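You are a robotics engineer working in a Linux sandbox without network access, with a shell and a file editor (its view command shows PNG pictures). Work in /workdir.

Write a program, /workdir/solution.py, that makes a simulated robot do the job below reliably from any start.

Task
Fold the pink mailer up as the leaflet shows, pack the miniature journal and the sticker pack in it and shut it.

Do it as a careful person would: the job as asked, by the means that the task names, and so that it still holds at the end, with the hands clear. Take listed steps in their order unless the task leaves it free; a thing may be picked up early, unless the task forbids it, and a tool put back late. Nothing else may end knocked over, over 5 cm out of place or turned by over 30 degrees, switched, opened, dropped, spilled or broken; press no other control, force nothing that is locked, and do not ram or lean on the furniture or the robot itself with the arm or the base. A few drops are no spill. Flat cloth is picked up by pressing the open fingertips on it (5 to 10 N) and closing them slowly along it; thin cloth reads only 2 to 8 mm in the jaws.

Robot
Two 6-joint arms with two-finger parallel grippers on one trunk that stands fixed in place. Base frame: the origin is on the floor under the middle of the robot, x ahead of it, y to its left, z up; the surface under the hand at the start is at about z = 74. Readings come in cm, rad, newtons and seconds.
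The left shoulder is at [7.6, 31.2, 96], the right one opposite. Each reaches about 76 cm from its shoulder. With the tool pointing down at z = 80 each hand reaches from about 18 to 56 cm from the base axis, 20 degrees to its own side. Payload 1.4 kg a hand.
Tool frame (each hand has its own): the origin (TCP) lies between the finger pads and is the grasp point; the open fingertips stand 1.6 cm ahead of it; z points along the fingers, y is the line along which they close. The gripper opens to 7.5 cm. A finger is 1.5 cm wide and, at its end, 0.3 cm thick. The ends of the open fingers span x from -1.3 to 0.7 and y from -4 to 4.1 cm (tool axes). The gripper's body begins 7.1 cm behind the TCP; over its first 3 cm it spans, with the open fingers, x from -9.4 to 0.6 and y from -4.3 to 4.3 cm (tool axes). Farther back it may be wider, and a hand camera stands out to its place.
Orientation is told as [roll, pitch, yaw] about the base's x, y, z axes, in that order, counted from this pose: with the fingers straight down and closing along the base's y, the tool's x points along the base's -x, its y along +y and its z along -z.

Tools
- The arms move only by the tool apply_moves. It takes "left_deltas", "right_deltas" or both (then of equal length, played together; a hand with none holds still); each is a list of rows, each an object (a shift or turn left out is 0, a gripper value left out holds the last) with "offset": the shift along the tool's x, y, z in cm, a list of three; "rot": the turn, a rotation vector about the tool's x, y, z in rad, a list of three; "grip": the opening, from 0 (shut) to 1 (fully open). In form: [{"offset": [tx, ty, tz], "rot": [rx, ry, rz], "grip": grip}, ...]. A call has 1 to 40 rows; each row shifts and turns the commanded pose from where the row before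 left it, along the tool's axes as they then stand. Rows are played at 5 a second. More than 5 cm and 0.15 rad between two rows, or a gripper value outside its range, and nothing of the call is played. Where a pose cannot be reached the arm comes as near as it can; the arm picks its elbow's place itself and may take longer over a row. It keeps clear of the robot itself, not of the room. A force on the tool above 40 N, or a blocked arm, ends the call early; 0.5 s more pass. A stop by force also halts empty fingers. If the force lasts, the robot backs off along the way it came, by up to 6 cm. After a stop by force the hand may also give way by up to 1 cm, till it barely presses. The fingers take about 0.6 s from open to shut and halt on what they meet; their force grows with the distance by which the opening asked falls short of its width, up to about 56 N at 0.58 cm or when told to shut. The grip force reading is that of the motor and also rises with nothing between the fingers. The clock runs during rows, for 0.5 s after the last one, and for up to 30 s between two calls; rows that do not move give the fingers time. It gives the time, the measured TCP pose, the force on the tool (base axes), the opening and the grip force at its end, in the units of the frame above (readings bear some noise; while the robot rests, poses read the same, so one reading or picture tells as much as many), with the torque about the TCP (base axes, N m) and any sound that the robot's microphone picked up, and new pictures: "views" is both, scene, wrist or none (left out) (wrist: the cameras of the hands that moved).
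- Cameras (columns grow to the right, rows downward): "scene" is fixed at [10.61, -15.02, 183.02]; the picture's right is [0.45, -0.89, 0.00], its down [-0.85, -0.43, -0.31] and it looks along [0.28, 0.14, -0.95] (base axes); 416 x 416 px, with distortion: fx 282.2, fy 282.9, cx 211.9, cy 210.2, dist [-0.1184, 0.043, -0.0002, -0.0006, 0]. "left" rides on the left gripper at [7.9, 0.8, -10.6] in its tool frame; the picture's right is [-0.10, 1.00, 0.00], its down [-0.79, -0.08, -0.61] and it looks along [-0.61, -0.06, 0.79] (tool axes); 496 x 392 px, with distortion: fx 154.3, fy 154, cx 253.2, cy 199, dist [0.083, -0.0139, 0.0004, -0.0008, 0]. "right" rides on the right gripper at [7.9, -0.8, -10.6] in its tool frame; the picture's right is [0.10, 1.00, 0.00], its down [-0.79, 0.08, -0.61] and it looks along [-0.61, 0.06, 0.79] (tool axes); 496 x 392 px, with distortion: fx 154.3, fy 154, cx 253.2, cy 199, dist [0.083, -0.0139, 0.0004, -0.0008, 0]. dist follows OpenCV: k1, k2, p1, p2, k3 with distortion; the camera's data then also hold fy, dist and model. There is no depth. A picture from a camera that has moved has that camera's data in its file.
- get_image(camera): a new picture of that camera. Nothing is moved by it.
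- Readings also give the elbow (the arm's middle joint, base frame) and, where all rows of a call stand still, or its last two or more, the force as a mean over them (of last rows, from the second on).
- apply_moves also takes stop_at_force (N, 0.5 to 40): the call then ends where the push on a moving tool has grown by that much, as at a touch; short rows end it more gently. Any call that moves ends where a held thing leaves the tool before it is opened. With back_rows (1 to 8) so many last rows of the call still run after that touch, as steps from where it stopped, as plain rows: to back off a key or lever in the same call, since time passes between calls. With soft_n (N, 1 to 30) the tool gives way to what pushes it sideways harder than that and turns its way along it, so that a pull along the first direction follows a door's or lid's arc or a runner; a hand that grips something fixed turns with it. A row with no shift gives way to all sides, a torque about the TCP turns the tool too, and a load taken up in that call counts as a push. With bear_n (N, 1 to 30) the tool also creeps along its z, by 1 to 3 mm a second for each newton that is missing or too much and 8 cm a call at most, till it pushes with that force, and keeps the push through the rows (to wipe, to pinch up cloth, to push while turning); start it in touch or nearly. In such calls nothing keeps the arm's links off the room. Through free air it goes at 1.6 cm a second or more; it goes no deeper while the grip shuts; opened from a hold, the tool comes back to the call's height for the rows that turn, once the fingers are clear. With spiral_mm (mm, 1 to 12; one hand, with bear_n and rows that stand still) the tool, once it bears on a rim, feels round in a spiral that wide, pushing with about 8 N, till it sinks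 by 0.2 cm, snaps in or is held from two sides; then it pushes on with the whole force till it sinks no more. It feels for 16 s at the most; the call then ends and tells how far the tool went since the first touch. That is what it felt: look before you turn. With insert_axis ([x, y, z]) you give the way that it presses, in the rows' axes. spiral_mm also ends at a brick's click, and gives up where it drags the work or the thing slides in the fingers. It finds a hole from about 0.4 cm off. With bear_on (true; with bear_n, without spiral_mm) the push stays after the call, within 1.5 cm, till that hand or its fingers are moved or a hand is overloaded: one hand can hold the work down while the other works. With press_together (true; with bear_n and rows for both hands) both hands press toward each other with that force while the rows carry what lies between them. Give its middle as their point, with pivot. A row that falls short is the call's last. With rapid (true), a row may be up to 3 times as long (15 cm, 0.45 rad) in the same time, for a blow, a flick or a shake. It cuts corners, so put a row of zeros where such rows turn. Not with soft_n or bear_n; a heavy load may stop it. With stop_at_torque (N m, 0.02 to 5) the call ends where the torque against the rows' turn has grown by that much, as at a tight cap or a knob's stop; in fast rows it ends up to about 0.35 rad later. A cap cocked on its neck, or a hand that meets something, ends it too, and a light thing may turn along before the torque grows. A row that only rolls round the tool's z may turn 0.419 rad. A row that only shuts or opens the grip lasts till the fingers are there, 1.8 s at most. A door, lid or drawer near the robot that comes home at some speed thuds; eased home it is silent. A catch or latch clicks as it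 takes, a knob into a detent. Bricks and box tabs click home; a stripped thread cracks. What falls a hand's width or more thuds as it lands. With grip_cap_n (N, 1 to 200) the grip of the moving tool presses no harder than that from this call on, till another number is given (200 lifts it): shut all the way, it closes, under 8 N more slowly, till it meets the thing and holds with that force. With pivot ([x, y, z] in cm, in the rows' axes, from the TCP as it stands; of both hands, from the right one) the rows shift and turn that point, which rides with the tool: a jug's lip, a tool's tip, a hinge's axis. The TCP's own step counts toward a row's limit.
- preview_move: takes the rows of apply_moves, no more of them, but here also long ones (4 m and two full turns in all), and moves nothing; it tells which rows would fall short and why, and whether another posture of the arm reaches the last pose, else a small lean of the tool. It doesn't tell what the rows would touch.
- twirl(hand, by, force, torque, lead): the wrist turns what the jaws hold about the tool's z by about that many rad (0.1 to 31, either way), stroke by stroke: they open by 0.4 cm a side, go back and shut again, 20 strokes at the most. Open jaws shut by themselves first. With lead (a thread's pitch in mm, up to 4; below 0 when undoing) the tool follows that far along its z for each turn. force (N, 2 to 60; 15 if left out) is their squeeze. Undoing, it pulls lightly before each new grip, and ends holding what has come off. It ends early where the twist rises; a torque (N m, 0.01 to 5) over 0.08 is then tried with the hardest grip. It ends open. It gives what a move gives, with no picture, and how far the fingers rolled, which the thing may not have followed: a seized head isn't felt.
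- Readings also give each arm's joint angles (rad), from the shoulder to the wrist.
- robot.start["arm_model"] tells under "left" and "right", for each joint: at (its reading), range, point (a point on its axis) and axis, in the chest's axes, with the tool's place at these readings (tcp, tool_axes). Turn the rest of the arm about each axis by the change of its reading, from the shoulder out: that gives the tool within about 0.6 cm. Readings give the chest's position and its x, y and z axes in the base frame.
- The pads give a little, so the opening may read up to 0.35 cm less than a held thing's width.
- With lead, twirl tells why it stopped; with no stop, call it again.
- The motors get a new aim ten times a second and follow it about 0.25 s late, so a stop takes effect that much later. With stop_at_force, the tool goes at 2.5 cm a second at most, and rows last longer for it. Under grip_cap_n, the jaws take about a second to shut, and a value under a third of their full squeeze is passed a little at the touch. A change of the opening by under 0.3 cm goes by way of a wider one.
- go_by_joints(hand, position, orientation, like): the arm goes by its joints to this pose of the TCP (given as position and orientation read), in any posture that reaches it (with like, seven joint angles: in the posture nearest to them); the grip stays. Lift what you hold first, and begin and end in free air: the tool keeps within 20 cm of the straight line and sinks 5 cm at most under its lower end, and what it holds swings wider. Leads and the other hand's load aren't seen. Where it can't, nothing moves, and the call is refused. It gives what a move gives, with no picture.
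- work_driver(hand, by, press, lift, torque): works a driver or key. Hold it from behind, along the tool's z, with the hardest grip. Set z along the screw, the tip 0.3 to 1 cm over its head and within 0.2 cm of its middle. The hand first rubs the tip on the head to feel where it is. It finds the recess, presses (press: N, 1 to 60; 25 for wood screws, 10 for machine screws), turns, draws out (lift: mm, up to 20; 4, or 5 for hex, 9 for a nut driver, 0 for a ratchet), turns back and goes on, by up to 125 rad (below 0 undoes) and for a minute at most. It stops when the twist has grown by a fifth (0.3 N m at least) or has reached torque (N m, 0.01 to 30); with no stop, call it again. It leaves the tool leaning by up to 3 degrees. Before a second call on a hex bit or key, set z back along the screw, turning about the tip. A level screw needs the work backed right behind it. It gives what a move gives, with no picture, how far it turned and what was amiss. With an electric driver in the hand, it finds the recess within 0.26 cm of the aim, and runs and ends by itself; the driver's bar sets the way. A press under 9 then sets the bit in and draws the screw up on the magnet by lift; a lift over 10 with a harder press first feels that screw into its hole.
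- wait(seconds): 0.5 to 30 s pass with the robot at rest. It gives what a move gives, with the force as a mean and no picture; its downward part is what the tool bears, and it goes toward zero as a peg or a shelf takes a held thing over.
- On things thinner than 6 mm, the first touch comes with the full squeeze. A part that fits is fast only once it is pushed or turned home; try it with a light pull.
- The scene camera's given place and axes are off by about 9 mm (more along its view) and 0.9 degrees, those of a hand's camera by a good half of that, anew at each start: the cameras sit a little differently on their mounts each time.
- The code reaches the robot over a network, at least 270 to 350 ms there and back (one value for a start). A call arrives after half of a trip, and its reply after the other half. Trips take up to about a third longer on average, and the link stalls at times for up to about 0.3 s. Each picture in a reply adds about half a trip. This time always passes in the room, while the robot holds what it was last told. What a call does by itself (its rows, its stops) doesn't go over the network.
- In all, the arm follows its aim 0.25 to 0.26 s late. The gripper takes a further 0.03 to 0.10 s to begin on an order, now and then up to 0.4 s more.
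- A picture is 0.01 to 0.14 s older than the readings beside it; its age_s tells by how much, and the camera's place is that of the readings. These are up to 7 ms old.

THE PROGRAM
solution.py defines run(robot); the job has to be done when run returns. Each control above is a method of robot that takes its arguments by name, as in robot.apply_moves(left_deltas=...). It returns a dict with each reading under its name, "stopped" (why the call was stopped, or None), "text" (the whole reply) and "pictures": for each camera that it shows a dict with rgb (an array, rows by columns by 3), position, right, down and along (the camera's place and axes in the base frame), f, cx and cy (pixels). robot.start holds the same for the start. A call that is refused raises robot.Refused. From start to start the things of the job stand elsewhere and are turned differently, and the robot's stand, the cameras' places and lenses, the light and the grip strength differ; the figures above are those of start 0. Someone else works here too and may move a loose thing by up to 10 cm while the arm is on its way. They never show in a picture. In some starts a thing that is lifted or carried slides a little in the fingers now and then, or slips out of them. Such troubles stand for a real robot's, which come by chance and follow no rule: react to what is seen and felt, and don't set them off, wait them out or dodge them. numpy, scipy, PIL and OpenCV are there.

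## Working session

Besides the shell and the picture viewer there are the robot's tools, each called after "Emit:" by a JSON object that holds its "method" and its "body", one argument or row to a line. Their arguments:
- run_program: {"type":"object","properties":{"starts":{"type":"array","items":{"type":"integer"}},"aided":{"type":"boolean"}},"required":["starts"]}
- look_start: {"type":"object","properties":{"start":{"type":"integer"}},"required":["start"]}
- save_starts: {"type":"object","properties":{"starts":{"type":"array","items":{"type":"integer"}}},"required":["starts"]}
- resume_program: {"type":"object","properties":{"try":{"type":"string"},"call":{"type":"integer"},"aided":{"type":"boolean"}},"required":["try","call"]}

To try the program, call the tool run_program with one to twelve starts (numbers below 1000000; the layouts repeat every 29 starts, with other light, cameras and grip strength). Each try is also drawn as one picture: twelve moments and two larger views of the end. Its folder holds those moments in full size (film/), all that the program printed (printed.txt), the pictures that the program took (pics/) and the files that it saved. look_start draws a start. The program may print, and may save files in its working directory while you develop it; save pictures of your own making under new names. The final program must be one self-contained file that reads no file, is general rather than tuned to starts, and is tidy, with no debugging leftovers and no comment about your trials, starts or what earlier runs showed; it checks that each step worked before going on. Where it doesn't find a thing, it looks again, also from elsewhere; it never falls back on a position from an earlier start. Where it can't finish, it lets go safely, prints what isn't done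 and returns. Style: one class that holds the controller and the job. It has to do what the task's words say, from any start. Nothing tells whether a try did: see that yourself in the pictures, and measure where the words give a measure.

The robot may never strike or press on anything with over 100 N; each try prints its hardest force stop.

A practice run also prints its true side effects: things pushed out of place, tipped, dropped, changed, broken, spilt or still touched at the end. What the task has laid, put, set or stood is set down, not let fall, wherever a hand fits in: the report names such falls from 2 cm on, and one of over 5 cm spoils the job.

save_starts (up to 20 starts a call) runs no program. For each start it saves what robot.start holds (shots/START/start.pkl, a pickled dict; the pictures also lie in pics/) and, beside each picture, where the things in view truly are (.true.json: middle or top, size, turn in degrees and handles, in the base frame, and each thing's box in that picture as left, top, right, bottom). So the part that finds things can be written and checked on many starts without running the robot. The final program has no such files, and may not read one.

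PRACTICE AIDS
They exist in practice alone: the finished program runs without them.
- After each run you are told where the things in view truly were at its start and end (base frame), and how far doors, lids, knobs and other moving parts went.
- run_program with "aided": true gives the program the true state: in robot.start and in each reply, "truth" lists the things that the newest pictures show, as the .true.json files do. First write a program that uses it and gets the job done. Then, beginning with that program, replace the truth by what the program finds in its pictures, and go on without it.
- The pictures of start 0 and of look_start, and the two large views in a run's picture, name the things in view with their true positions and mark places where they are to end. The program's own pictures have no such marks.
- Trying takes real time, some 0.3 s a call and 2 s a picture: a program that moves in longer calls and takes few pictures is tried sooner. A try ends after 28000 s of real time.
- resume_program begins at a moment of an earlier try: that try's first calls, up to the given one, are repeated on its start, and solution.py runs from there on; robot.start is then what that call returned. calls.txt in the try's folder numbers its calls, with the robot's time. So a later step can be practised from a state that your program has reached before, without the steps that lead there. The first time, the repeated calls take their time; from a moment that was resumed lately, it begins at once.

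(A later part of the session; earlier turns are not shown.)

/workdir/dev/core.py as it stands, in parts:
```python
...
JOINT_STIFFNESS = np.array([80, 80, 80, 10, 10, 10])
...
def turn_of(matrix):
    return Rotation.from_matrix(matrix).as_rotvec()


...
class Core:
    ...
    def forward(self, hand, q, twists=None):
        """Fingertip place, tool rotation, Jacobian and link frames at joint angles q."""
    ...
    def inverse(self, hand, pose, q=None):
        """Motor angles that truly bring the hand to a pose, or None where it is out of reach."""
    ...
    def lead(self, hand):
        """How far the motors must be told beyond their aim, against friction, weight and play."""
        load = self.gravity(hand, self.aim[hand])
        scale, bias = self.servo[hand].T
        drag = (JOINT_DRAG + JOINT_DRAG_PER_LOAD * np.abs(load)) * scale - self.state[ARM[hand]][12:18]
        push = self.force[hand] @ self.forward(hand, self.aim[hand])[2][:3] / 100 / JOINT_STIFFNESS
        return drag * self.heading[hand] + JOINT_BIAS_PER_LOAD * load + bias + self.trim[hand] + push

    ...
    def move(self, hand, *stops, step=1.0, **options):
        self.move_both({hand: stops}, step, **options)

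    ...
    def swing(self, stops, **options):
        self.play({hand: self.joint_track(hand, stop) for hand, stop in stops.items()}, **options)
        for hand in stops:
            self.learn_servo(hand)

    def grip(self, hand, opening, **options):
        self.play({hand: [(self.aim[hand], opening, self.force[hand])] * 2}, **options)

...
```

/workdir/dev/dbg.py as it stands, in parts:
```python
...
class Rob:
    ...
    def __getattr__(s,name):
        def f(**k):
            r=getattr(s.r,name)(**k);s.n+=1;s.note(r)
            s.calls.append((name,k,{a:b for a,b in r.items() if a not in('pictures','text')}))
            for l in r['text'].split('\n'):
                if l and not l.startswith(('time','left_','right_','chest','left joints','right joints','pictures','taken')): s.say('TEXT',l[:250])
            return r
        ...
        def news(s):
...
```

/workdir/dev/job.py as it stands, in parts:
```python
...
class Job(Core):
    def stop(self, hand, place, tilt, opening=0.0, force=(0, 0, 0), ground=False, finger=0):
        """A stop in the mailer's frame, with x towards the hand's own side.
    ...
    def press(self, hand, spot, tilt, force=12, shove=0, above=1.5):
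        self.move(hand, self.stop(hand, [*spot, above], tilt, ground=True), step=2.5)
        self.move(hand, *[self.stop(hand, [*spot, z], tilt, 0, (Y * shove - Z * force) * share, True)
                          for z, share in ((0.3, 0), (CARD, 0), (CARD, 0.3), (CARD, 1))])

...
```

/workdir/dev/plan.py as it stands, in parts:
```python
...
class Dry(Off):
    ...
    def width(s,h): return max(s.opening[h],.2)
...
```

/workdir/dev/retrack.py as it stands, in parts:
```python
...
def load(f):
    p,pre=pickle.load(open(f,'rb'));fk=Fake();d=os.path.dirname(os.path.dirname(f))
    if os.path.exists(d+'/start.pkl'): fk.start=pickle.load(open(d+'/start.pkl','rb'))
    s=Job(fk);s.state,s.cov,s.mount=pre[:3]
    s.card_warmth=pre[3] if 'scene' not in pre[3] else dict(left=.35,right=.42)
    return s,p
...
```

Emit:
{"method": "run_program", "body": {
  "starts": [2,5,7,16,22],
  "aided": true
}}

```text
start 2: the program ran to its end; ended at 454 s after 209 calls; force stops 0; side effects: none; picture: runs/080_start2/film.png
truly, at the start (base frame, cm): pink mailer middle [40.0, -1.1, 74.1], turned 38.0 degrees; miniature journal middle [44.2, 32.2, 74.9], turned 25.0 degrees; pink mailer inside top [39.7, -0.8, 74.3], turned 38.0 degrees; sticker pack middle [52.2, -24.7, 74.8], turned -94.0 degrees; pink mailer right lid wing middle [37.8, 19.5, 74.1], turned to 0.0 degrees (shut 90.0, open 0.0); pink mailer tuck flap middle [24.2, 19.4, 74.1], turned to -0.0 degrees (shut 90.0, open 0.0); pink mailer left front ear middle [35.7, -15.4, 74.1], turned to -0.0 degrees (shut 90.0, open 0.0); pink mailer left inner wall middle [24.7, -12.9, 74.1], turned to 0.0 degrees (shut 90.0, open 0.0); pink mailer left wall top middle [27.2, -10.9, 74.1], turned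 to 0.0 degrees (shut 90.0, open 0.0); pink mailer left outer wall middle [29.8, -8.9, 74.1], turned to -0.0 degrees (shut 90.0, open 0.0); pink mailer lid middle [29.3, 12.8, 74.1], turned to -0.0 degrees (shut 90.0, open 0.0)
truly, at the end (base frame, cm): pink mailer middle [37.8, -1.9, 74.2], turned -95.0 degrees; miniature journal middle [45.2, 41.7, 74.9], turned -93.0 degrees; pink mailer inside top [38.2, -2.0, 74.3], turned -95.0 degrees; sticker pack middle [41.0, -43.4, 74.8], turned -92.0 degrees; pink mailer right inner wall middle [36.0, -21.1, 74.2], turned to -0.0 degrees (shut 90.0, open 0.0); pink mailer left inner wall middle [39.6, 17.2, 75.0], turned to 0.9 degrees (shut 90.0, open 0.0); pink mailer right wall top middle [36.3, -17.9, 74.2], turned to -0.0 degrees (shut 90.0, open 0.0); pink mailer left front ear middle [30.6, 10.9, 75.5], turned to 0.1 degrees (shut 90.0, open 0.0); pink mailer left wall top middle [39.3, 14.1, 74.2], turned to 12.2 degrees (shut 90.0, open 0.0); pink mailer right front ear middle [28.4, -13.2, 75.5], turned to 0.4 degrees (shut 90.0, open 0.0); pink mailer right outer wall middle [36.6, -14.7, 74.2], turned to 0.0 degrees (shut 90.0, open 0.0); pink mailer left outer wall middle [39.0, 10.8, 74.2], turned to -0.0 degrees (shut 90.0, open 0.0); pink mailer right back ear middle [45.4, -14.8, 74.3], turned to 0.1 degrees (shut 90.0, open 0.0); pink mailer left back ear middle [47.6, 9.3, 74.3], turned to 0.2 degrees (shut 90.0, open 0.0)
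truly, parts that move: pink mailer right lid wing turns from 90 (shut) to 0 (open) degrees: 0 at the start, 0 to 0.2 on the way, 0.1 at the end; pink mailer tuck flap turns from 90 (shut) to 0 (open) degrees: -0 at the start, -0 to 0.3 on the way, 0.3 at the end; pink mailer left front ear turns from 90 (shut) to 0 (open) degrees: -0 at the start, -2.3 to 0.1 on the way, 0.1 at the end; pink mailer left inner wall turns from 90 (shut) to 0 (open) degrees: 0 at the start, -1.6 to 14.4 on the way, 0.9 at the end; pink mailer left wall top turns from 90 (shut) to 0 (open) degrees: 0 at the start, 0 to 20.2 on the way, 12.2 at the end; pink mailer left outer wall turns from 90 (shut) to 0 (open) degrees: -0 at the start, -0 to 10.1 on the way, -0 at the end; pink mailer lid turns from 90 (shut) to 0 (open) degrees: -0 at the start, -1.1 to 8.5 on the way, 1.8 at the end; pink mailer right back ear turns from 90 (shut) to 0 (open) degrees: 0 at the start, 0 to 0.2 on the way, 0.1 at the end

start 5: the program ran to its end; ended at 148 s after 77 calls; force stops 0; side effects: none; picture: runs/080_start5/film.png
truly, at the start (base frame, cm): pink mailer middle [46.8, 11.4, 74.1], turned -126.0 degrees; miniature journal middle [48.4, 36.7, 74.9], turned 79.0 degrees; pink mailer inside top [47.2, 11.2, 74.3], turned -126.0 degrees; sticker pack middle [68.3, -16.5, 74.8], turned 175.0 degrees; pink mailer left front ear middle [46.8, 26.3, 74.1], turned to -0.0 degrees (shut 90.0, open 0.0); pink mailer right inner wall middle [35.6, -4.3, 74.1], turned to 0.0 degrees (shut 90.0, open 0.0); pink mailer front wall middle [39.7, 16.6, 74.1], turned to 0.0 degrees (shut 90.0, open 0.0)
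truly, at the end (base frame, cm): pink mailer middle [46.8, 11.4, 74.1], turned -126.0 degrees; miniature journal middle [46.3, 43.7, 74.9], turned 91.0 degrees; pink mailer inside top [47.2, 11.2, 74.3], turned -126.0 degrees; sticker pack middle [68.3, -16.5, 74.8], turned 175.0 degrees; pink mailer left front ear middle [46.8, 26.3, 74.1], turned to -0.0 degrees (shut 90.0, open 0.0); pink mailer front wall middle [39.7, 16.6, 74.1], turned to 0.0 degrees (shut 90.0, open 0.0); pink mailer right front ear middle [32.7, 6.7, 74.1], turned to -0.0 degrees (shut 90.0, open 0.0); pink mailer left outer wall middle [54.3, 21.8, 74.1], turned to -0.0 degrees (shut 90.0, open 0.0); pink mailer left wall top middle [56.2, 24.5, 74.1], turned to 0.0 degrees (shut 90.0, open 0.0); pink mailer left inner wall middle [58.1, 27.1, 74.1], turned to 0.0 degrees (shut 90.0, open 0.0); pink mailer right inner wall middle [35.6, -4.3, 74.1], turned to 0.0 degrees (shut 90.0, open 0.0)
truly, parts that move: pink mailer left front ear turns from 90 (shut) to 0 (open) degrees: -0 at the start, -0 to -0 on the way, -0 at the end; pink mailer right inner wall turns from 90 (shut) to 0 (open) degrees: 0 at the start, 0 to 0 on the way, 0 at the end; pink mailer front wall turns from 90 (shut) to 0 (open) degrees: 0 at the start, 0 to 0 on the way, 0 at the end; pink mailer left outer wall turns from 90 (shut) to 0 (open) degrees: -0 at the start, -0 to -0 on the way, -0 at the end; pink mailer left wall top turns from 90 (shut) to 0 (open) degrees: 0 at the start, 0 to 0 on the way, 0 at the end; pink mailer left inner wall turns from 90 (shut) to 0 (open) degrees: 0 at the start, 0 to 0 on the way, 0 at the end; pink mailer right front ear turns from 90 (shut) to 0 (open) degrees: -0 at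 the start, -0 to -0 on the way, -0 at the end; pink mailer right wall top turns from 90 (shut) to 0 (open) degrees: 0 at the start, 0 to 0 on the way, 0 at the end

start 7: the program ran to its end; ended at 343 s after 154 calls; force stops 1, the hardest at 40 N; side effects: none; picture: runs/080_start7/film.png
truly, at the start (base frame, cm): pink mailer middle [50.9, 7.6, 74.1], turned 8.0 degrees; miniature journal middle [36.3, 47.4, 74.9], turned 131.0 degrees; pink mailer inside top [50.8, 8.0, 74.3], turned 8.0 degrees; sticker pack middle [39.8, -9.8, 74.8], turned 88.0 degrees; pink mailer left lid wing middle [37.6, 23.5, 74.1], turned to 0.0 degrees (shut 90.0, open 0.0); pink mailer lid middle [48.3, 25.0, 74.1], turned to -0.0 degrees (shut 90.0, open 0.0); pink mailer tuck flap middle [47.1, 33.2, 74.1], turned to -0.0 degrees (shut 90.0, open 0.0); pink mailer left back ear middle [37.7, 14.5, 74.1], turned to 0.0 degrees (shut 90.0, open 0.0); pink mailer back wall middle [49.6, 16.4, 74.1], turned to -0.0 degrees (shut 90.0, open 0.0); pink mailer left outer wall middle [38.2, 5.7, 74.1], turned to -0.0 degrees (shut 90.0, open 0.0); pink mailer left wall top middle [35.0, 5.3, 74.1], turned to 0.0 degrees (shut 90.0, open 0.0); pink mailer right lid wing middle [59.1, 26.7, 74.1], turned to 0.0 degrees (shut 90.0, open 0.0); pink mailer left inner wall middle [31.8, 4.8, 74.1], turned to 0.0 degrees (shut 90.0, open 0.0); pink mailer right back ear middle [61.6, 18.0, 74.1], turned to 0.0 degrees (shut 90.0, open 0.0); pink mailer left front ear middle [40.2, -2.8, 74.1], turned to -0.0 degrees (shut 90.0, open 0.0); pink mailer right outer wall middle [63.6, 9.5, 74.1], turned to -0.0 degrees (shut 90.0, open 0.0)
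truly, at the end (base frame, cm): pink mailer middle [39.9, 9.4, 74.2], turned -89.0 degrees; miniature journal middle [43.6, 51.8, 74.9], turned 90.0 degrees; pink mailer inside top [40.3, 9.4, 74.3], turned -89.0 degrees; sticker pack middle [42.8, -42.2, 74.8], turned 90.0 degrees; pink mailer left inner wall middle [39.4, 28.7, 74.2], turned to -0.5 degrees (shut 90.0, open 0.0); pink mailer left front ear middle [30.9, 21.3, 74.2], turned to 0.3 degrees (shut 90.0, open 0.0); pink mailer left wall top middle [39.5, 25.4, 74.2], turned to -0.3 degrees (shut 90.0, open 0.0); pink mailer left outer wall middle [39.6, 22.2, 74.2], turned to 0.4 degrees (shut 90.0, open 0.0); pink mailer left back ear middle [48.3, 21.7, 74.2], turned to 0.3 degrees (shut 90.0, open 0.0); pink mailer front wall middle [31.0, 9.2, 74.2], turned to 0.2 degrees (shut 90.0, open 0.0); pink mailer right inner wall middle [40.3, -10.0, 74.2], turned to -0.0 degrees (shut 90.0, open 0.0); pink mailer left lid wing middle [57.3, 20.6, 74.2], turned to 0.2 degrees (shut 90.0, open 0.0); pink mailer right wall top middle [40.2, -6.7, 74.2], turned to 0.0 degrees (shut 90.0, open 0.0)
truly, parts that move: pink mailer left lid wing turns from 90 (shut) to 0 (open) degrees: 0 at the start, 0 to 0.2 on the way, 0.2 at the end; pink mailer lid turns from 90 (shut) to 0 (open) degrees: -0 at the start, -0 to 0.1 on the way, 0 at the end; pink mailer tuck flap turns from 90 (shut) to 0 (open) degrees: -0 at the start, -0 to 0.1 on the way, 0.1 at the end; pink mailer left back ear turns from 90 (shut) to 0 (open) degrees: 0 at the start, 0 to 0.3 on the way, 0.3 at the end; pink mailer back wall turns from 90 (shut) to 0 (open) degrees: -0 at the start, -0.1 to -0 on the way, 0 at the end; pink mailer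 left outer wall turns from 90 (shut) to 0 (open) degrees: -0 at the start, -0 to 9.4 on the way, 0.4 at the end; pink mailer left wall top turns from 90 (shut) to 0 (open) degrees: 0 at the start, -1 to 14.2 on the way, -0.3 at the end; pink mailer right lid wing turns from 90 (shut) to 0 (open) degrees: 0 at the start, 0 to 0.2 on the way, 0.2 at the end

start 16: the program ran to its end; ended at 410 s after 183 calls; force stops 0; side effects: none; picture: runs/080_start16/film.png
truly, at the start (base frame, cm): pink mailer middle [52.5, 5.6, 74.1], turned 137.0 degrees; miniature journal middle [45.4, 37.7, 74.9], turned 140.0 degrees; pink mailer inside top [52.2, 5.3, 74.3], turned 137.0 degrees; sticker pack middle [39.7, -32.8, 74.8], turned -20.0 degrees; pink mailer right inner wall middle [38.4, 18.9, 74.1], turned to 0.0 degrees (shut 90.0, open 0.0); pink mailer right wall top middle [40.8, 16.7, 74.1], turned to 0.0 degrees (shut 90.0, open 0.0); pink mailer right outer wall middle [43.1, 14.4, 74.1], turned to -0.0 degrees (shut 90.0, open 0.0); pink mailer right back ear middle [37.7, 7.6, 74.1], turned to 0.0 degrees (shut 90.0, open 0.0); pink mailer right front ear middle [49.6, 20.3, 74.1], turned to -0.0 degrees (shut 90.0, open 0.0); pink mailer right lid wing middle [32.4, 0.2, 74.1], turned to 0.0 degrees (shut 90.0, open 0.0); pink mailer back wall middle [46.4, -0.8, 74.1], turned to -0.0 degrees (shut 90.0, open 0.0); pink mailer front wall middle [58.5, 12.0, 74.1], turned to 0.0 degrees (shut 90.0, open 0.0); pink mailer lid middle [40.4, -7.2, 74.1], turned to -0.0 degrees (shut 90.0, open 0.0); pink mailer tuck flap middle [34.7, -13.2, 74.1], turned to -0.0 degrees (shut 90.0, open 0.0); pink mailer left back ear middle [55.3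, -9.0, 74.1], turned to 0.0 degrees (shut 90.0, open 0.0); pink mailer left outer wall middle [61.8, -3.2, 74.1], turned to -0.0 degrees (shut 90.0, open 0.0)
truly, at the end (base frame, cm): pink mailer middle [35.0, -0.2, 74.2], turned -106.0 degrees; miniature journal middle [43.6, 43.8, 74.9], turned 90.0 degrees; pink mailer inside top [35.4, -0.4, 74.3], turned -106.0 degrees; sticker pack middle [43.3, -41.9, 74.8], turned -92.0 degrees; pink mailer right inner wall middle [29.6, -18.8, 74.2], turned to 0.0 degrees (shut 90.0, open 0.0); pink mailer right wall top middle [30.5, -15.7, 74.2], turned to 0.0 degrees (shut 90.0, open 0.0); pink mailer left inner wall middle [40.4, 18.1, 75.3], turned to 0.7 degrees (shut 90.0, open 0.0); pink mailer left front ear middle [30.3, 13.7, 75.5], turned to 0.0 degrees (shut 90.0, open 0.0); pink mailer right outer wall middle [31.4, -12.5, 74.2], turned to 0.0 degrees (shut 90.0, open 0.0); pink mailer left wall top middle [39.5, 15.2, 74.3], turned to 16.4 degrees (shut 90.0, open 0.0); pink mailer right back ear middle [40.0, -14.3, 74.2], turned to 0.1 degrees (shut 90.0, open 0.0); pink mailer right front ear middle [23.5, -9.5, 75.5], turned to 0.3 degrees (shut 90.0, open 0.0); pink mailer left outer wall middle [38.6, 12.0, 74.2], turned to 0.3 degrees (shut 90.0, open 0.0); pink mailer right lid wing middle [48.9, -15.7, 74.2], turned to 0.2 degrees (shut 90.0, open 0.0); pink mailer front wall middle [26.8, 2.1, 75.5], turned to 25.7 degrees (shut 90.0, open 0.0); pink mailer left back ear middle [46.8, 8.9, 74.2], turned to 0.2 degrees (shut 90.0, open 0.0)
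truly, parts that move: pink mailer right inner wall turns from 90 (shut) to 0 (open) degrees: 0 at the start, 0 to 0 on the way, 0 at the end; pink mailer right wall top turns from 90 (shut) to 0 (open) degrees: 0 at the start, 0 to 0.1 on the way, 0 at the end; pink mailer right outer wall turns from 90 (shut) to 0 (open) degrees: -0 at the start, -0 to 4.2 on the way, 0 at the end; pink mailer right back ear turns from 90 (shut) to 0 (open) degrees: 0 at the start, 0 to 0.3 on the way, 0.1 at the end; pink mailer right front ear turns from 90 (shut) to 0 (open) degrees: -0 at the start, -1.2 to 0.4 on the way, 0.3 at the end; pink mailer right lid wing turns from 90 (shut) to 0 (open) degrees: 0 at the start, 0 to 0.3 on the way, 0.2 at the end; pink mailer back wall turns from 90 (shut) to 0 (open) degrees: -0 at the start, -0.5 to 13.8 on the way, 3.4 at the end; pink mailer front wall turns from 90 (shut) to 0 (open) degrees: 0 at the start, 0 to 57.5 on the way, 25.7 at the end

start 22: the program ran to its end; ended at 386 s after 167 calls; force stops 0; side effects: none; picture: runs/080_start22/film.png
truly, at the start (base frame, cm): pink mailer middle [35.2, -16.9, 74.1], turned -53.0 degrees; miniature journal middle [39.7, 18.7, 74.9], turned -74.0 degrees; pink mailer inside top [35.5, -16.6, 74.3], turned -53.0 degrees; sticker pack middle [28.0, -37.6, 74.8], turned -175.0 degrees; pink mailer left wall top middle [25.6, -4.0, 74.1], turned to 0.0 degrees (shut 90.0, open 0.0); pink mailer left inner wall middle [23.7, -1.4, 74.1], turned to 0.0 degrees (shut 90.0, open 0.0); pink mailer left outer wall middle [27.6, -6.6, 74.1], turned to -0.0 degrees (shut 90.0, open 0.0); pink mailer left back ear middle [35.0, -2.0, 74.1], turned to 0.0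 degrees (shut 90.0, open 0.0); pink mailer left front ear middle [21.0, -12.4, 74.1], turned to -0.0 degrees (shut 90.0, open 0.0); pink mailer front wall middle [28.1, -22.2, 74.1], turned to 0.0 degrees (shut 90.0, open 0.0); pink mailer left lid wing middle [42.9, 2.4, 74.1], turned to 0.0 degrees (shut 90.0, open 0.0); pink mailer right front ear middle [35.4, -31.8, 74.1], turned to -0.0 degrees (shut 90.0, open 0.0); pink mailer back wall middle [42.3, -11.6, 74.1], turned to -0.0 degrees (shut 90.0, open 0.0); pink mailer right outer wall middle [42.8, -27.2, 74.1], turned to -0.0 degrees (shut 90.0, open 0.0); pink mailer right wall top middle [44.8, -29.8, 74.1], turned to 0.0 degrees (shut 90.0, open 0.0); pink mailer lid middle [49.3, -6.4, 74.1], turned to -0.0 degrees (shut 90.0, open 0.0)
truly, at the end (base frame, cm): pink mailer middle [36.4, -1.2, 74.4], turned -91.0 degrees; miniature journal middle [42.5, 43.5, 74.9], turned -90.0 degrees; pink mailer inside top [36.8, -1.2, 74.5], turned -91.0 degrees; sticker pack middle [41.7, -42.3, 74.8], turned -90.0 degrees; pink mailer right inner wall middle [36.1, -20.5, 74.5], turned to -0.0 degrees (shut 90.0, open 0.0); pink mailer left inner wall middle [36.7, 17.9, 75.5], turned to 0.6 degrees (shut 90.0, open 0.0); pink mailer right wall top middle [36.2, -17.3, 74.4], turned to -0.0 degrees (shut 90.0, open 0.0); pink mailer right front ear middle [27.9, -13.2, 76.0], turned to 0.3 degrees (shut 90.0, open 0.0); pink mailer left wall top middle [36.6, 14.8, 74.6], turned to 15.2 degrees (shut 90.0, open 0.0); pink mailer left front ear middle [28.2, 11.0, 76.0], turned to 0.0 degrees (shut 90.0, open 0.0); pink mailer right outer wall middle [36.2, -14.0, 74.4], turned to 0.4 degrees (shut 90.0,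 open 0.0); pink mailer left outer wall middle [36.5, 11.6, 74.5], turned to 0.9 degrees (shut 90.0, open 0.0); pink mailer right back ear middle [44.9, -13.4, 74.2], turned to 0.5 degrees (shut 90.0, open 0.0); pink mailer left back ear middle [45.2, 10.8, 74.2], turned to -0.0 degrees (shut 90.0, open 0.0); leaflet middle [65.6, -42.4, 87.3], turned -106.0 degrees
truly, parts that move: pink mailer left wall top turns from 90 (shut) to 0 (open) degrees: 0 at the start, -0.7 to 38.3 on the way, 15.2 at the end; pink mailer left inner wall turns from 90 (shut) to 0 (open) degrees: 0 at the start, -0.7 to 14.5 on the way, 0.6 at the end; pink mailer left outer wall turns from 90 (shut) to 0 (open) degrees: -0 at the start, -0 to 11.8 on the way, 0.9 at the end; pink mailer left back ear turns from 90 (shut) to 0 (open) degrees: 0 at the start, 0 to 0 on the way, -0 at the end; pink mailer left front ear turns from 90 (shut) to 0 (open) degrees: -0 at the start, -2.4 to 0.1 on the way, 0 at the end; pink mailer front wall turns from 90 (shut) to 0 (open) degrees: 0 at the start, 0 to 56.7 on the way, 26.3 at the end; pink mailer left lid wing turns from 90 (shut) to 0 (open) degrees: 0 at the start, 0 to 32.2 on the way, 18.4 at the end; pink mailer right front ear turns from 90 (shut) to 0 (open) degrees: -0 at the start, -1.1 to 0.4 on the way, 0.3 at the end
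```

```bash
cd /workdir; dev/S 'CK|EXC|END|TEXT|BAD' 200
```

```text
== 080_start16
[43] CK survey t 80.2 real 61 M(52.5 5.6 0.1 137.0 0.0) J(45.4 37.7 0.9 140.0 0.0) P(39.7 -32.8 0.8 -20.0 0.0)
[69] CK aside t 133.0 real 107 M(52.5 5.6 0.1 137.0 0.0) J(43.6 43.8 0.9 90.0 0.0) P(43.3 -41.9 0.8 -92.0 0.0)
[114] CK square t 233.8 real 217 M(39.8 2.3 0.2 -94.0 0.0) J(43.6 43.8 0.9 90.0 0.0) P(43.3 -41.9 0.8 -92.0 0.0)
[152] CK cal t 319.7 real 274 M(39.8 2.3 0.2 -94.0 0.0) J(43.6 43.8 0.9 90.0 0.0) P(43.3 -41.9 0.8 -92.0 0.0)
[166] CK pinched t 351.7 real 302 M(39.8 2.3 0.1 -94.0 0.0) J(43.6 43.8 0.9 90.0 0.0) P(43.3 -41.9 0.8 -92.0 0.0) Lo=7 Lt=23 Li=4
[173] CK cranked t 377.3 real 331 M(39.6 2.7 2.1 -93.0 19.0) J(43.6 43.8 0.9 90.0 0.0) P(43.3 -41.9 0.8 -92.0 0.0) F=19 Lo=3 Lt=18 Ro=4
[178] TEXT stops so far: 1
[178] TEXT stopped in row 10 (right hand): the arm was blocked; the commanded pose is now the measured one
[179] TEXT stops so far: 1
[179] EXC Trouble('a move ended early (stopped in row 10 (right hand): the arm was blocked; the commanded pose is now the measured one)') ['exp:5', 'start_back:335', 'press:274', 'move:340', 'move_bot
[180] TEXT stops so far: 1
[181] TEXT stops so far: 1
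[182] TEXT stops so far: 1
[183] TEXT stops so far: 1
[183] END t 409.4 real 363 06:25:54
== 080_start2
[43] CK survey t 81.3 real 61 M(40.0 -1.1 0.1 38.0 0.0) J(44.2 32.2 0.9 25.0 0.0) P(52.2 -24.7 0.8 -94.0 0.0)
[81] CK aside t 161.2 real 123 M(40.0 -1.1 0.1 38.0 0.0) J(45.2 41.7 0.9 -93.0 0.0) P(41.0 -43.4 0.8 -92.0 0.0)
[140] CK square t 280.1 real 241 M(39.1 0.3 0.2 -89.0 0.0) J(45.2 41.7 0.9 -93.0 0.0) P(41.0 -43.4 0.8 -92.0 0.0)
[178] CK cal t 365.7 real 296 M(39.1 0.3 0.2 -89.0 0.0) J(45.2 41.7 0.9 -93.0 0.0) P(41.0 -43.4 0.8 -92.0 0.0)
[192] CK pinched t 396.9 real 323 M(39.1 0.3 0.1 -89.0 0.0) J(45.2 41.7 0.9 -93.0 0.0) P(41.0 -43.4 0.8 -92.0 0.0) Lo=8 Lt=20 Li=6
[199] CK cranked t 422.1 real 357 M(38.9 0.5 2.1 -89.0 19.0) J(45.2 41.7 0.9 -93.0 0.0) P(41.0 -43.4 0.8 -92.0 0.0) F=19 Lo=4 Lt=13 Ro=4
[204] TEXT stops so far: 1
[204] TEXT stopped in row 9 (right hand): the arm was blocked; the commanded pose is now the measured one
[205] TEXT stops so far: 1
[205] EXC Trouble('a move ended early (stopped in row 9 (right hand): the arm was blocked; the commanded pose is now the measured one)') ['exp:5', 'start_back:335', 'press:274', 'move:340', 'move_both
[206] TEXT stops so far: 1
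[207] TEXT stops so far: 1
[208] TEXT stops so far: 1
[209] TEXT stops so far: 1
[209] END t 453.4 real 386 06:26:15
== 080_start22
[43] CK survey t 87.2 real 62 M(35.2 -16.9 0.1 -53.0 0.0) J(39.7 18.7 0.9 -74.0 0.0) P(28.0 -37.6 0.8 -175.0 0.0)
[67] CK aside t 140.9 real 105 M(35.2 -16.9 0.1 -53.0 0.0) J(42.5 43.5 0.9 -90.0 0.0) P(41.7 -42.3 0.8 -90.0 0.0)
[91] CK square t 191.9 real 161 M(38.7 1.1 0.2 -87.0 0.0) J(42.5 43.5 0.9 -90.0 0.0) P(41.7 -42.3 0.8 -90.0 0.0)
[129] CK cal t 281.8 real 222 M(38.7 1.1 0.2 -87.0 0.0) J(42.5 43.5 0.9 -90.0 0.0) P(41.7 -42.3 0.8 -90.0 0.0)
[150] CK pinched t 327.4 real 261 M(38.8 1.1 0.1 -87.0 0.0) J(42.5 43.5 0.9 -90.0 0.0) P(41.7 -42.3 0.8 -90.0 0.0) Lo=7 Lt=22 Li=5
[157] CK cranked t 353.3 real 286 M(38.7 1.5 2.1 -87.0 19.0) J(42.5 43.5 0.9 -90.0 0.0) P(41.7 -42.3 0.8 -90.0 0.0) F=19 Lo=3 Lt=16 Ro=4
[162] TEXT stops so far: 1
[162] TEXT stopped in row 9 (right hand): the arm was blocked; the commanded pose is now the measured one
[163] TEXT stops so far: 1
[163] EXC Trouble('a move ended early (stopped in row 9 (right hand): the arm was blocked; the commanded pose is now the measured one)') ['exp:5', 'start_back:335', 'press:274', 'move:340', 'move_both
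[164] TEXT stops so far: 1
[165] TEXT stops so far: 1
[166] TEXT stops so far: 1
[167] TEXT stops so far: 1
[167] END t 386.1 real 312 06:25:16
== 080_start5
[43] CK survey t 81.5 real 64 M(46.8 11.4 0.1 -126.0 0.0) J(48.4 36.7 0.9 79.0 0.0) P(68.3 -16.5 0.8 175.0 0.0)
[75] EXC Trouble('the sticker pack is not to be seen lying flat') ['exp:4', 'begin:57', 'put_aside:210', 'pick:177', 'seek_item:142']
[77] END t 147.8 real 114 06:21:44
== 080_start7
[43] CK survey t 83.6 real 63 M(50.9 7.6 0.1 8.0 0.0) J(36.3 47.4 0.9 131.0 0.0) P(39.8 -9.8 0.8 88.0 0.0)
[67] CK aside t 135.7 real 107 M(50.9 7.6 0.1 8.0 0.0) J(43.6 51.8 0.9 90.0 0.0) P(42.8 -42.2 0.8 90.0 0.0)
[98] CK square t 206.5 real 186 M(39.7 9.6 0.2 -88.0 0.0) J(43.6 51.8 0.9 90.0 0.0) P(42.8 -42.2 0.8 90.0 0.0)
[136] CK cal t 295.6 real 248 M(39.7 9.6 0.2 -88.0 0.0) J(43.6 51.8 0.9 90.0 0.0) P(42.8 -42.2 0.8 90.0 0.0)
[149] TEXT stops so far: 1, the hardest at 40 N
[149] TEXT stopped in row 13 (right hand): the force on the tool passed its limit at 40 N (the readings are from after the stop); the commanded pose is now the measured one
[150] TEXT stops so far: 1, the hardest at 40 N
[150] EXC Trouble('a move ended early (stopped in row 13 (right hand): the force on the tool passed its limit at 40 N (the readings are from after the stop); the commanded pose is now the measured one
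[151] TEXT stops so far: 1, the hardest at 40 N
[152] TEXT stops so far: 1, the hardest at 40 N
[153] TEXT stops so far: 1, the hardest at 40 N
[154] TEXT stops so far: 1, the hardest at 40 N
[154] END t 342.6 real 281 06:24:31
```

```bash
cd /workdir && sed -i "s/'pictures','taken'))/'pictures','taken','stops so far'))/" dev/dbg.py; sed -n '/CK cal/,$p' runs/080_start22/log.txt | grep -v TEXT | cut -c1-170 | sed -n '2,36p'; echo; sed -n '/CK cal/,$p' runs/080_start7/log.txt | grep -v TEXT | cut -c1-150| sed -n '3,15p'; echo; grep -E "item.* s " runs/080_start5/log.txt | cut -c1-100 | grep -v "None None"
```

```text
[130] . pinch_side:310 L(-24.9 -0.1 7.0) w6.00/0.1 R(2.9 -0.1 9.0) w0.00/35.9 | 
[131] . press:273 R(1.9 -0.2 1.6) w0.00/36.2 | 
[132] . press:274 R(2.2 -0.4 0.3) e(0.2 -0.4 -0.1) f(-0 0 -19) w0.00/36.3 | 
[133] . scoop_side:291 L(-20.0 -0.1 2.5) w6.00/0.1 | 
[134] . scoop_side:292 L(-20.1 -0.1 0.6) f(1 0 -2) w5.97/0.1 | 
[135] . scoop_side:293 L(-19.1 -0.1 0.7) f(4 0 -0) w6.00/0.7 | 
[136] . scoop_side:294 L(-19.1 -0.1 0.8) f(3 0 1) w6.00/1.1 | 
[137] . arc:287 L(-18.8 -0.1 2.5) f(5 0 -0) w6.03/2.3 | Lo=5 Lt=4 Li=4
[138] . arc:287 L(-15.6 -0.1 5.6) e(2.2 -0.1 0.0) w6.00/0.1 | Lo=1 Lt=-1 Li=-1
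[139] . scoop_side:296 L(-20.7 -0.1 6.2) w6.00/0.0 | 
[140] . scoop_side:291 L(-20.0 0.4 2.5) w6.00/0.0 | 
[141] . scoop_side:292 L(-20.0 0.3 0.5) f(0 0 -2) w5.97/0.0 | 
[142] . scoop_side:293 L(-19.1 0.3 0.6) f(3 0 0) w6.00/0.8 | 
[143] . scoop_side:294 L(-19.1 0.2 0.9) f(3 0 1) w6.00/1.3 | 
[144] . arc:287 L(-18.9 0.3 2.4) f(5 0 0) w6.03/1.9 | Lo=5 Lt=4 Li=4
[145] . arc:287 L(-17.8 0.3 5.2) f(6 0 -1) w6.03/2.2 | Lo=10 Lt=14 Li=13
[146] . arc:287 L(-15.7 0.3 7.1) e(0.4 -0.2 -0.6) f(4 0 -0) w6.00/1.0 | Lt=38
[147] . scoop_side:296 L(-20.6 1.0 7.5) e(0.1 0.5 -0.1) w6.00/0.1 | Lo=0 Lt=14 Li=-1
[148] . pinch_side:314 L(-24.3 2.4 5.9) e(-0.1 -0.0 -0.4) w2.96/0.1 | 
[149] . pinch_side:315 L(-19.0 2.2 3.0) e(0.4 -0.3 0.0) f(-2 -0 1) w0.20/51.0 | Lo=8 Lt=22 Li=5
[150] . pinch_side:316 L(-19.0 2.1 2.9) e(0.4 -0.4 -0.1) f(-2 -0 1) w0.20/51.0 | 
[150] CK pinched t 327.4 real 261 M(38.8 1.1 0.1 -87.0 0.0) J(42.5 43.5 0.9 -90.0 0.0) P(41.7 -42.3 0.8 -90.0 0.0) Lo=7 Lt=22 Li=5
[151] . rise:279 R(2.1 -0.5 2.8) e(0.1 -0.5 -0.2) w0.00/36.5 | M(38.9 1.4 0.2 -87.0 0.0)
[152] . press:273 R(3.1 -7.7 1.9) w0.00/36.5 | 
[153] . press:274 R(3.5 -7.9 0.3) e(0.5 -0.4 -0.3) f(-0 -0 -19) w0.00/36.4 | 
[154] . crank_front:325 L(-19.1 -4.2 8.8) e(0.3 -0.3 0.0) f(-2 -3 3) w0.20/51.0 | M(36.3 1.3 5.3 -87.0 57.0) F=57 Lo=11 Li=2 Ro=4
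[155] . dwell | 
[156] . crank_front:327 L(-19.3 0.4 6.3) w0.20/51.1 | M(38.5 1.4 2.5 -87.0 23.0) F=24
[157] . crank_front:328 L(-24.8 0.7 5.6) w2.99/0.0 | M(38.7 1.5 2.1 -87.0 19.0) F=19 Lo=3 Lt=16
[157] CK cranked t 353.3 real 286 M(38.7 1.5 2.1 -87.0 19.0) J(42.5 43.5 0.9 -90.0 0.0) P(41.7 -42.3 0.8 -90.0 0.0) F=19 Lo=3 Lt=16 Ro=4
[158] . start_back:332 L(-16.9 18.1 1.3) w0.00/34.4 | 
[159] . start_back:333 L(-7.3 19.0 3.3) e(-1.3 0.7 -0.5) f(3 -0 -0) w0.00/34.4 | M(39.1 0.9 2.2 -90.0 21.0) Lw=3
[160] . rise:279 R(3.1 -7.2 6.1) e(0.1 0.3 0.1) w0.00/36.4 | M(38.2 -0.4 2.4 -91.0 20.0) F=24 Lo=1
[161] . press:273 R(0.1 -1.8 4.4) w0.00/36.6 | 
[163] . press:274 R(-0.1 -1.6 0.8) w0.00/36.2 | M(38.6 -0.5 0.2 -92.0 1.0) B=16 lid=9 Lw=32 Ro=1

[138] . press:273 R(1.9 -0.2 1.8) w0.00/42.8 | 
[139] . press:274 R(2.2 -0.3 -0.0) e(0.2 -0.3 -0.4) f(0 0 -19) w0.00/42.3 | 
[140] . scoop_side:291 L(-20.0 -0.0 2.6) w6.05/0.0 | 
[141] . scoop_side:292 L(-20.0 -0.1 0.6) f(0 0 -2) w6.02/0.1 | 
[142] . scoop_side:293 L(-19.4 -0.1 0.6) f(4 0 -0) w6.08/1.4 | 
[143] . scoop_side:294 L(-19.1 -0.2 0.9) f(3 0 1) w6.05/0.7 | 
[144] . arc:287 L(-18.9 -0.1 2.4) f(5 0 1) w6.08/2.5 | Lo=4 Lt=4 Li=4
[145] . arc:287 L(-17.7 -0.1 5.4) f(6 0 -1) w6.08/1.8 | Lo=9 Lt=14 Li=13
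[146] . arc:287 L(-14.2 -0.0 7.3) e(1.9 -0.0 -0.4) w6.05/0.1 | Lo=1 Lt=-1 Li=-1
[147] . scoop_side:296 L(-20.6 -0.1 7.8) w6.05/0.1 | 
[148] . pinch_side:314 L(-24.2 2.5 6.1) w3.04/0.1 | 
[150] . pinch_side:315 L(-21.0 2.7 2.9) w0.00/39.6 | 
[150] EXC Trouble('a move ended early (stopped in row 13 (right hand): the force on the tool passed its limit at 40 N (the readings are from after the

[43] item survey:111 3 s ('(69.0 -16.4 175.6)', 0.29) (68.3 -16.5 175.0)
[43] item survey:111 12 s ('(67.8 -15.7 171.6)', 0.39) (68.3 -16.5 175.0)
[43] item survey:111 14 s ('(67.1 -13.8 125.6)', 0.34) (68.3 -16.5 175.0)
[43] item survey:111 16 s ('(68.4 -15.7 135.4)', 0.32) (68.3 -16.5 175.0)
[43] item survey:111 18 s ('(68.8 -15.3 63.0)', 0.45) (68.3 -16.5 175.0)
[43] item survey:111 20 s None (68.3 -16.5 175.0)
[43] item survey:111 22 s ('(68.9 -16.0 175.8)', 0.26) (68.3 -16.5 175.0)
[43] item survey:111 24 s ('(69.0 -16.3 175.8)', 0.26) (68.3 -16.5 175.0)
[43] item survey:111 33 s ('(69.1 -16.2 175.4)', 0.26) (68.3 -16.5 175.0)
[43] item survey:111 35 s ('(68.4 -16.5 179.2)', 0.18) (68.3 -16.5 175.0)
[43] item survey:111 37 s None (68.3 -16.5 175.0)
[43] item survey:111 39 s None (68.3 -16.5 175.0)
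[43] item survey:111 41 s ('(69.2 -16.4 2.2)', 0.27) (68.3 -16.5 175.0)
[43] item survey:111 43 s ('(68.0 -15.1 105.2)', 1.03) (68.3 -16.5 175.0)
[59] item seek_item:136 59 s None (68.3 -16.5 175.0)
[61] item seek_item:136 61 s ('(67.4 -16.2 170.8)', 0.47) (68.3 -16.5 175.0)
[63] item seek_item:136 63 s None (68.3 -16.5 175.0)
[65] item seek_item:136 65 s ('(66.3 -18.5 100.0)', 2.47) (68.3 -16.5 175.0)
[67] item seek_item:136 67 s None (68.3 -16.5 175.0)
[69] item seek_item:136 69 s None (68.3 -16.5 175.0)
[71] item seek_item:136 71 s None (68.3 -16.5 175.0)
[73] item seek_item:136 73 s ('(66.3 -15.6 180.0)', 0.9) (68.3 -16.5 175.0)
[75] item seek_item:136 75 s None (68.3 -16.5 175.0)
```

```bash
cd /workdir && dev/X 080_start7 cal ,away <<'E'
def scoop(s,y,s0,s1,zt=1.6):
    h='left'
    def at(x,z,lean,sweep,force=0*Z,w=6): return s.stop(h,[x,y,z+TOUCH],(lean,0,0,sweep),w,force,False,1)
    z0=.55*abs(sin(s0))
    s.move(h,at(22.85,2,6,s0),step=2.5)
    s.move(h,at(22.85,.35+z0,6,s0),at(22.85,.05+z0,6,s0),at(22.85,z0,6,s0,-1.5*Z))
    s.move(h,*[at(22.15,z0,6,s0,-3.5*X-d*Z) for d in (1,.5,0)],step=.25)
    s.move(h,at(22.15,.4,6,s0,-3.5*X),step=.1)
    s.move(h,at(22.05,zt,6,s0,-4.5*X-.3*Z),step=.5);a=s.now['left_finger_force']
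    s.move(h,at(22.05,zt,6,s1,-4.5*X-.3*Z),step=.5);b=s.now['left_finger_force']
    s.move(h,at(22.05,zt,35,s1,-4.5*X-.3*Z),step=.5);c=s.now['left_finger_force']
    s.move(h,at(21.5,zt,55,s1/2,-2*X,4),at(20,zt,55,0,w=3),at(19.4,2.8,55,0,w=1.5),at(19.4,2.8,55,0,w=0),step=.5);s.grip(h,0)
    s.say('RES',y,s0,s1,a,b,c,s.width(h),s.news())
    s.move(h,at(19.4,2.8,55,0,w=3),at(20,1,55,0,w=3),at(24,1,55,0,w=3))
def exp(s):
    s.swing({"left": s.stop("left", [25, 0, 7], (15, 0, 0), 6), "right": s.stop("right", [3, 0, 9], (35, 0, 0))})
    s.press("right", [2, 0], (35, 0, 0), 15)
    for k in ((0,0,25),(0,-10,20),(0,0,0),(.5,0,25),(.5,-10,20),(.5,0,0),(-.5,0,25),(-.5,-10,20)): scoop(s,*k)
E
cat > /tmp/lag.py <<'E'
import sys,pickle;sys.path.insert(0,'/workdir/dev')
from plan import *
s=Dry(39,2)
for spot,tilt,f in (([0,-2],(40,15,0),28),([13.5,-3],(50,0,0),28),([1.5,1.2],(31,3,0),28),([2,0],(35,0,0),20),([4,-4],(40,0,0),25),([9.5,3],(-2,0,0,52),20),([9.5,3],(-2,0,0,52),14)):
    h='right';st=s.stop(h,[*spot,0],tilt);q=s.inverse(h,st,READY);s.aim[h]=q;s.force[h]=-f*Z;l=s.lead(h);a,b=s.forward(h,q),s.forward(h,q+l)
    print(spot,tilt,f,l,np.linalg.norm(a[0]-a[1]@TIP-b[0]+b[1]@TIP).round(2),np.linalg.norm(turn_of(a[1].T@b[1])).round(3))
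C=pickle.load(open('/workdir/runs/080_start7/calls.pkl','rb'))
for i in range(136,150): print(i,C[i][2].get('right_contact_force'),C[i][2].get('right_joint angles'))
E
python3 /tmp/lag.py
```

```text
[0, -2] (40, 15, 0) 28 [ 0.    0.14  0.08  0.27  0.23 -0.08] 16.14 0.529
[13.5, -3] (50, 0, 0) 28 [ 0.    0.1   0.04 -0.04  0.4  -0.1 ] 9.93 0.404
[1.5, 1.2] (31, 3, 0) 28 [ 0.    0.15  0.08  0.1   0.26 -0.06] 13.28 0.407
[2, 0] (35, 0, 0) 20 [ 0.    0.1   0.05  0.06  0.21 -0.05] 9.23 0.288
[4, -4] (40, 0, 0) 25 [ 0.    0.11  0.06  0.09  0.29 -0.07] 10.66 0.37
[9.5, 3] (-2, 0, 0, 52) 20 [ 0.    0.1   0.06  0.25 -0.12  0.  ] 12.4 0.425
[9.5, 3] (-2, 0, 0, 52) 14 [ 0.    0.07  0.04  0.18 -0.08  0.  ] 8.63 0.294
136 [-7.7, -5.5, -0.7] [0.613, 0.787, 0.0, 1.424, 0.541, 1.059, 0.721]
137 [-0.3, -1.5, 2.4] [0.634, 0.944, 0.0, 1.449, 0.353, 1.066, 0.747]
138 [-4.3, -2.9, 25.7] [0.635, 0.981, 0.0, 1.45, 0.332, 1.079, 0.742]
139 [-2.3, -2.1, 24.8] [0.635, 0.981, 0.0, 1.45, 0.333, 1.079, 0.742]
140 [-2.3, -3.2, 23.6] [0.635, 0.983, 0.0, 1.449, 0.333, 1.079, 0.742]
141 [-3.0, -3.6, 24.7] [0.635, 0.983, 0.0, 1.449, 0.333, 1.079, 0.742]
142 [-3.2, -3.4, 24.8] [0.635, 0.983, 0.0, 1.449, 0.333, 1.079, 0.742]
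143 [-3.2, -3.6, 24.4] [0.635, 0.983, 0.0, 1.449, 0.335, 1.079, 0.742]
144 [-3.0, -2.2, 24.3] [0.635, 0.983, 0.0, 1.449, 0.335, 1.079, 0.742]
145 [-2.0, -2.0, 23.5] [0.635, 0.983, 0.0, 1.449, 0.335, 1.079, 0.744]
146 [-2.3, -3.5, 24.3] [0.635, 0.983, 0.0, 1.449, 0.335, 1.077, 0.744]
147 [-2.9, -2.7, 24.7] [0.634, 0.983, 0.0, 1.449, 0.335, 1.077, 0.744]
148 [1.1, 0.7, 0.4] [0.632, 0.972, 0.0, 1.438, 0.326, 1.058, 0.75]
149 [0.1, -0.1, 0.4] [0.63, 0.97, 0.0, 1.438, 0.325, 1.063, 0.752]
```

Emit:
{"method": "resume_program", "body": {
  "try": "080_start7",
  "call": 136,
  "aided": true
}}

```text
start 7: the program ran to its end; ended at 494 s after 87 calls; force stops 0; side effects: none; picture: runs/081_start7/film.png
truly, at the start (base frame, cm): pink mailer middle [50.9, 7.6, 74.1], turned 8.0 degrees; miniature journal middle [36.3, 47.4, 74.9], turned 131.0 degrees; pink mailer inside top [50.8, 8.0, 74.3], turned 8.0 degrees; sticker pack middle [39.8, -9.8, 74.8], turned 88.0 degrees; pink mailer left lid wing middle [37.6, 23.5, 74.1], turned to 0.0 degrees (shut 90.0, open 0.0); pink mailer lid middle [48.3, 25.0, 74.1], turned to -0.0 degrees (shut 90.0, open 0.0); pink mailer tuck flap middle [47.1, 33.2, 74.1], turned to -0.0 degrees (shut 90.0, open 0.0); pink mailer left back ear middle [37.7, 14.5, 74.1], turned to 0.0 degrees (shut 90.0, open 0.0); pink mailer back wall middle [49.6, 16.4, 74.1], turned to -0.0 degrees (shut 90.0, open 0.0); pink mailer left outer wall middle [38.2, 5.7, 74.1], turned to -0.0 degrees (shut 90.0, open 0.0); pink mailer left wall top middle [35.0, 5.3, 74.1], turned to 0.0 degrees (shut 90.0, open 0.0); pink mailer right lid wing middle [59.1, 26.7, 74.1], turned to 0.0 degrees (shut 90.0, open 0.0); pink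 mailer left inner wall middle [31.8, 4.8, 74.1], turned to 0.0 degrees (shut 90.0, open 0.0); pink mailer right back ear middle [61.6, 18.0, 74.1], turned to 0.0 degrees (shut 90.0, open 0.0); pink mailer left front ear middle [40.2, -2.8, 74.1], turned to -0.0 degrees (shut 90.0, open 0.0); pink mailer right outer wall middle [63.6, 9.5, 74.1], turned to -0.0 degrees (shut 90.0, open 0.0)
truly, at the end (base frame, cm): pink mailer middle [39.9, 9.6, 74.1], turned -89.0 degrees; miniature journal middle [43.6, 51.8, 74.9], turned 90.0 degrees; pink mailer inside top [40.3, 9.6, 74.3], turned -89.0 degrees; sticker pack middle [42.8, -42.2, 74.8], turned 90.0 degrees; pink mailer left inner wall middle [39.6, 28.9, 74.5], turned to 4.2 degrees (shut 90.0, open 0.0); pink mailer left front ear middle [31.0, 21.6, 74.2], turned to 0.3 degrees (shut 90.0, open 0.0); pink mailer left wall top middle [39.7, 25.7, 74.2], turned to 1.2 degrees (shut 90.0, open 0.0); pink mailer left outer wall middle [39.7, 22.4, 74.2], turned to 0.5 degrees (shut 90.0, open 0.0); pink mailer left back ear middle [48.5, 21.8, 74.2], turned to 0.2 degrees (shut 90.0, open 0.0); pink mailer front wall middle [31.1, 9.5, 74.2], turned to 0.2 degrees (shut 90.0, open 0.0); pink mailer right inner wall middle [40.2, -9.7, 74.2], turned to -0.0 degrees (shut 90.0, open 0.0); pink mailer left lid wing middle [57.4, 20.7, 74.2], turned to 0.2 degrees (shut 90.0, open 0.0); pink mailer right wall top middle [40.2, -6.5, 74.2], turned to -0.0 degrees (shut 90.0, open 0.0)
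truly, parts that move: pink mailer left lid wing turns from 90 (shut) to 0 (open) degrees: 0 at the start, 0 to 0.2 on the way, 0.2 at the end; pink mailer lid turns from 90 (shut) to 0 (open) degrees: -0 at the start, -0 to 0.1 on the way, 0 at the end; pink mailer tuck flap turns from 90 (shut) to 0 (open) degrees: -0 at the start, -0 to 0.1 on the way, 0.1 at the end; pink mailer left back ear turns from 90 (shut) to 0 (open) degrees: 0 at the start, 0 to 0.3 on the way, 0.2 at the end; pink mailer back wall turns from 90 (shut) to 0 (open) degrees: -0 at the start, -0.1 to -0 on the way, 0 at the end; pink mailer left outer wall turns from 90 (shut) to 0 (open) degrees: -0 at the start, -0 to 8.4 on the way, 0.5 at the end; pink mailer left wall top turns from 90 (shut) to 0 (open) degrees: 0 at the start, -0.3 to 13.7 on the way, 1.2 at the end; pink mailer right lid wing turns from 90 (shut) to 0 (open) degrees: 0 at the start, 0 to 0.2 on the way, 0.2 at the end
```

```bash
cd /workdir && dev/S 'RES|EXC|END|TEXT'
```

```text
== 081_start7
[148] RES 0 0 25 1.2 2.5 1.7 0.0 
[158] RES 0 -10 20 1.6 0.1 0.0 0.0 
[168] RES 0 0 0 1.3 1.6 1.0 0.22 
[178] RES 0.5 0 25 1.4 2.2 1.4 0.22 
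[188] RES 0.5 -10 20 1.8 2.2 0.4 0.22 
[198] RES 0.5 0 0 1.0 2.1 0.9 0.22 
[208] RES -0.5 0 25 1.7 2.1 1.3 0.22 
[218] RES -0.5 -10 20 1.1 1.9 0.7 0.22 
[223] END t 493.3 real 220 06:35:11
```

```bash
cd /workdir && python3 - <<'E'
p='/workdir/dev/core.py';t=open(p).read()
t=t.replace('''        push = self.force[hand] @ self.forward(hand, self.aim[hand])[2][:3] / 100 / JOINT_STIFFNESS
''','''        jacobian = self.forward(hand, self.aim[hand])[2]
        push = self.force[hand] @ jacobian[:3] / 100 / JOINT_STIFFNESS
        push /= max(1, np.linalg.norm(jacobian[3:] @ push) / 0.38)
''')
open(p,'w').write(t)
E
dev/X 080_start7 cal ,away <<'E'
def scoop(s,y,l1,F,sw=0,step=1):
    h='left'
    def at(x,z,lean=6,force=0*Z,w=6,sweep=0): return s.stop(h,[x,y,z+TOUCH],(lean,0,0,sweep),w,force,False,1)
    s.move(h,at(22.85,2),step=2.5)
    s.move(h,at(22.85,.35),at(22.85,.05),at(22.85,0,6,-1.5*Z))
    s.move(h,*[at(22.15,0,6,-F*X-d*Z) for d in (1.5,1)],step=.25)
    s.move(h,at(22.15,0,6,-F*X),at(22.15,.4,6,-F*X),*[at(22.15-10+10*cos(a),10*sin(a),6+(l1-6)*a/27,-F*(X+a/110*Z),sweep=sw*a/27) for a in (9,18,27)],step=step);o=[];t=s.now['time']
    for _ in range(6):
        o.append(s.now['left_finger_force'])
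        if o[-1]<.4: break
        s.grip(h,6)
    s.say('RES',y,l1,F,sw,o,round(s.now['time']-t,1))
    s.move(h,at(24,4))
def exp(s):
    s.swing({"left": s.stop("left", [25, 0, 7], (15, 0, 0), 6), "right": s.stop("right", [3, 0, 9], (35, 0, 0))})
    s.press("right", [2, 0], (35, 0, 0), 15)
    for k in ((0,6,4.5),(0,6,6),(0,6,3.5),(0,-15,4.5),(0,25,4.5),(0,6,4.5,20),(.5,6,4.5),(.5,6,6),(-.5,6,8)): scoop(s,*k)
E
```

```text
(no output)
```

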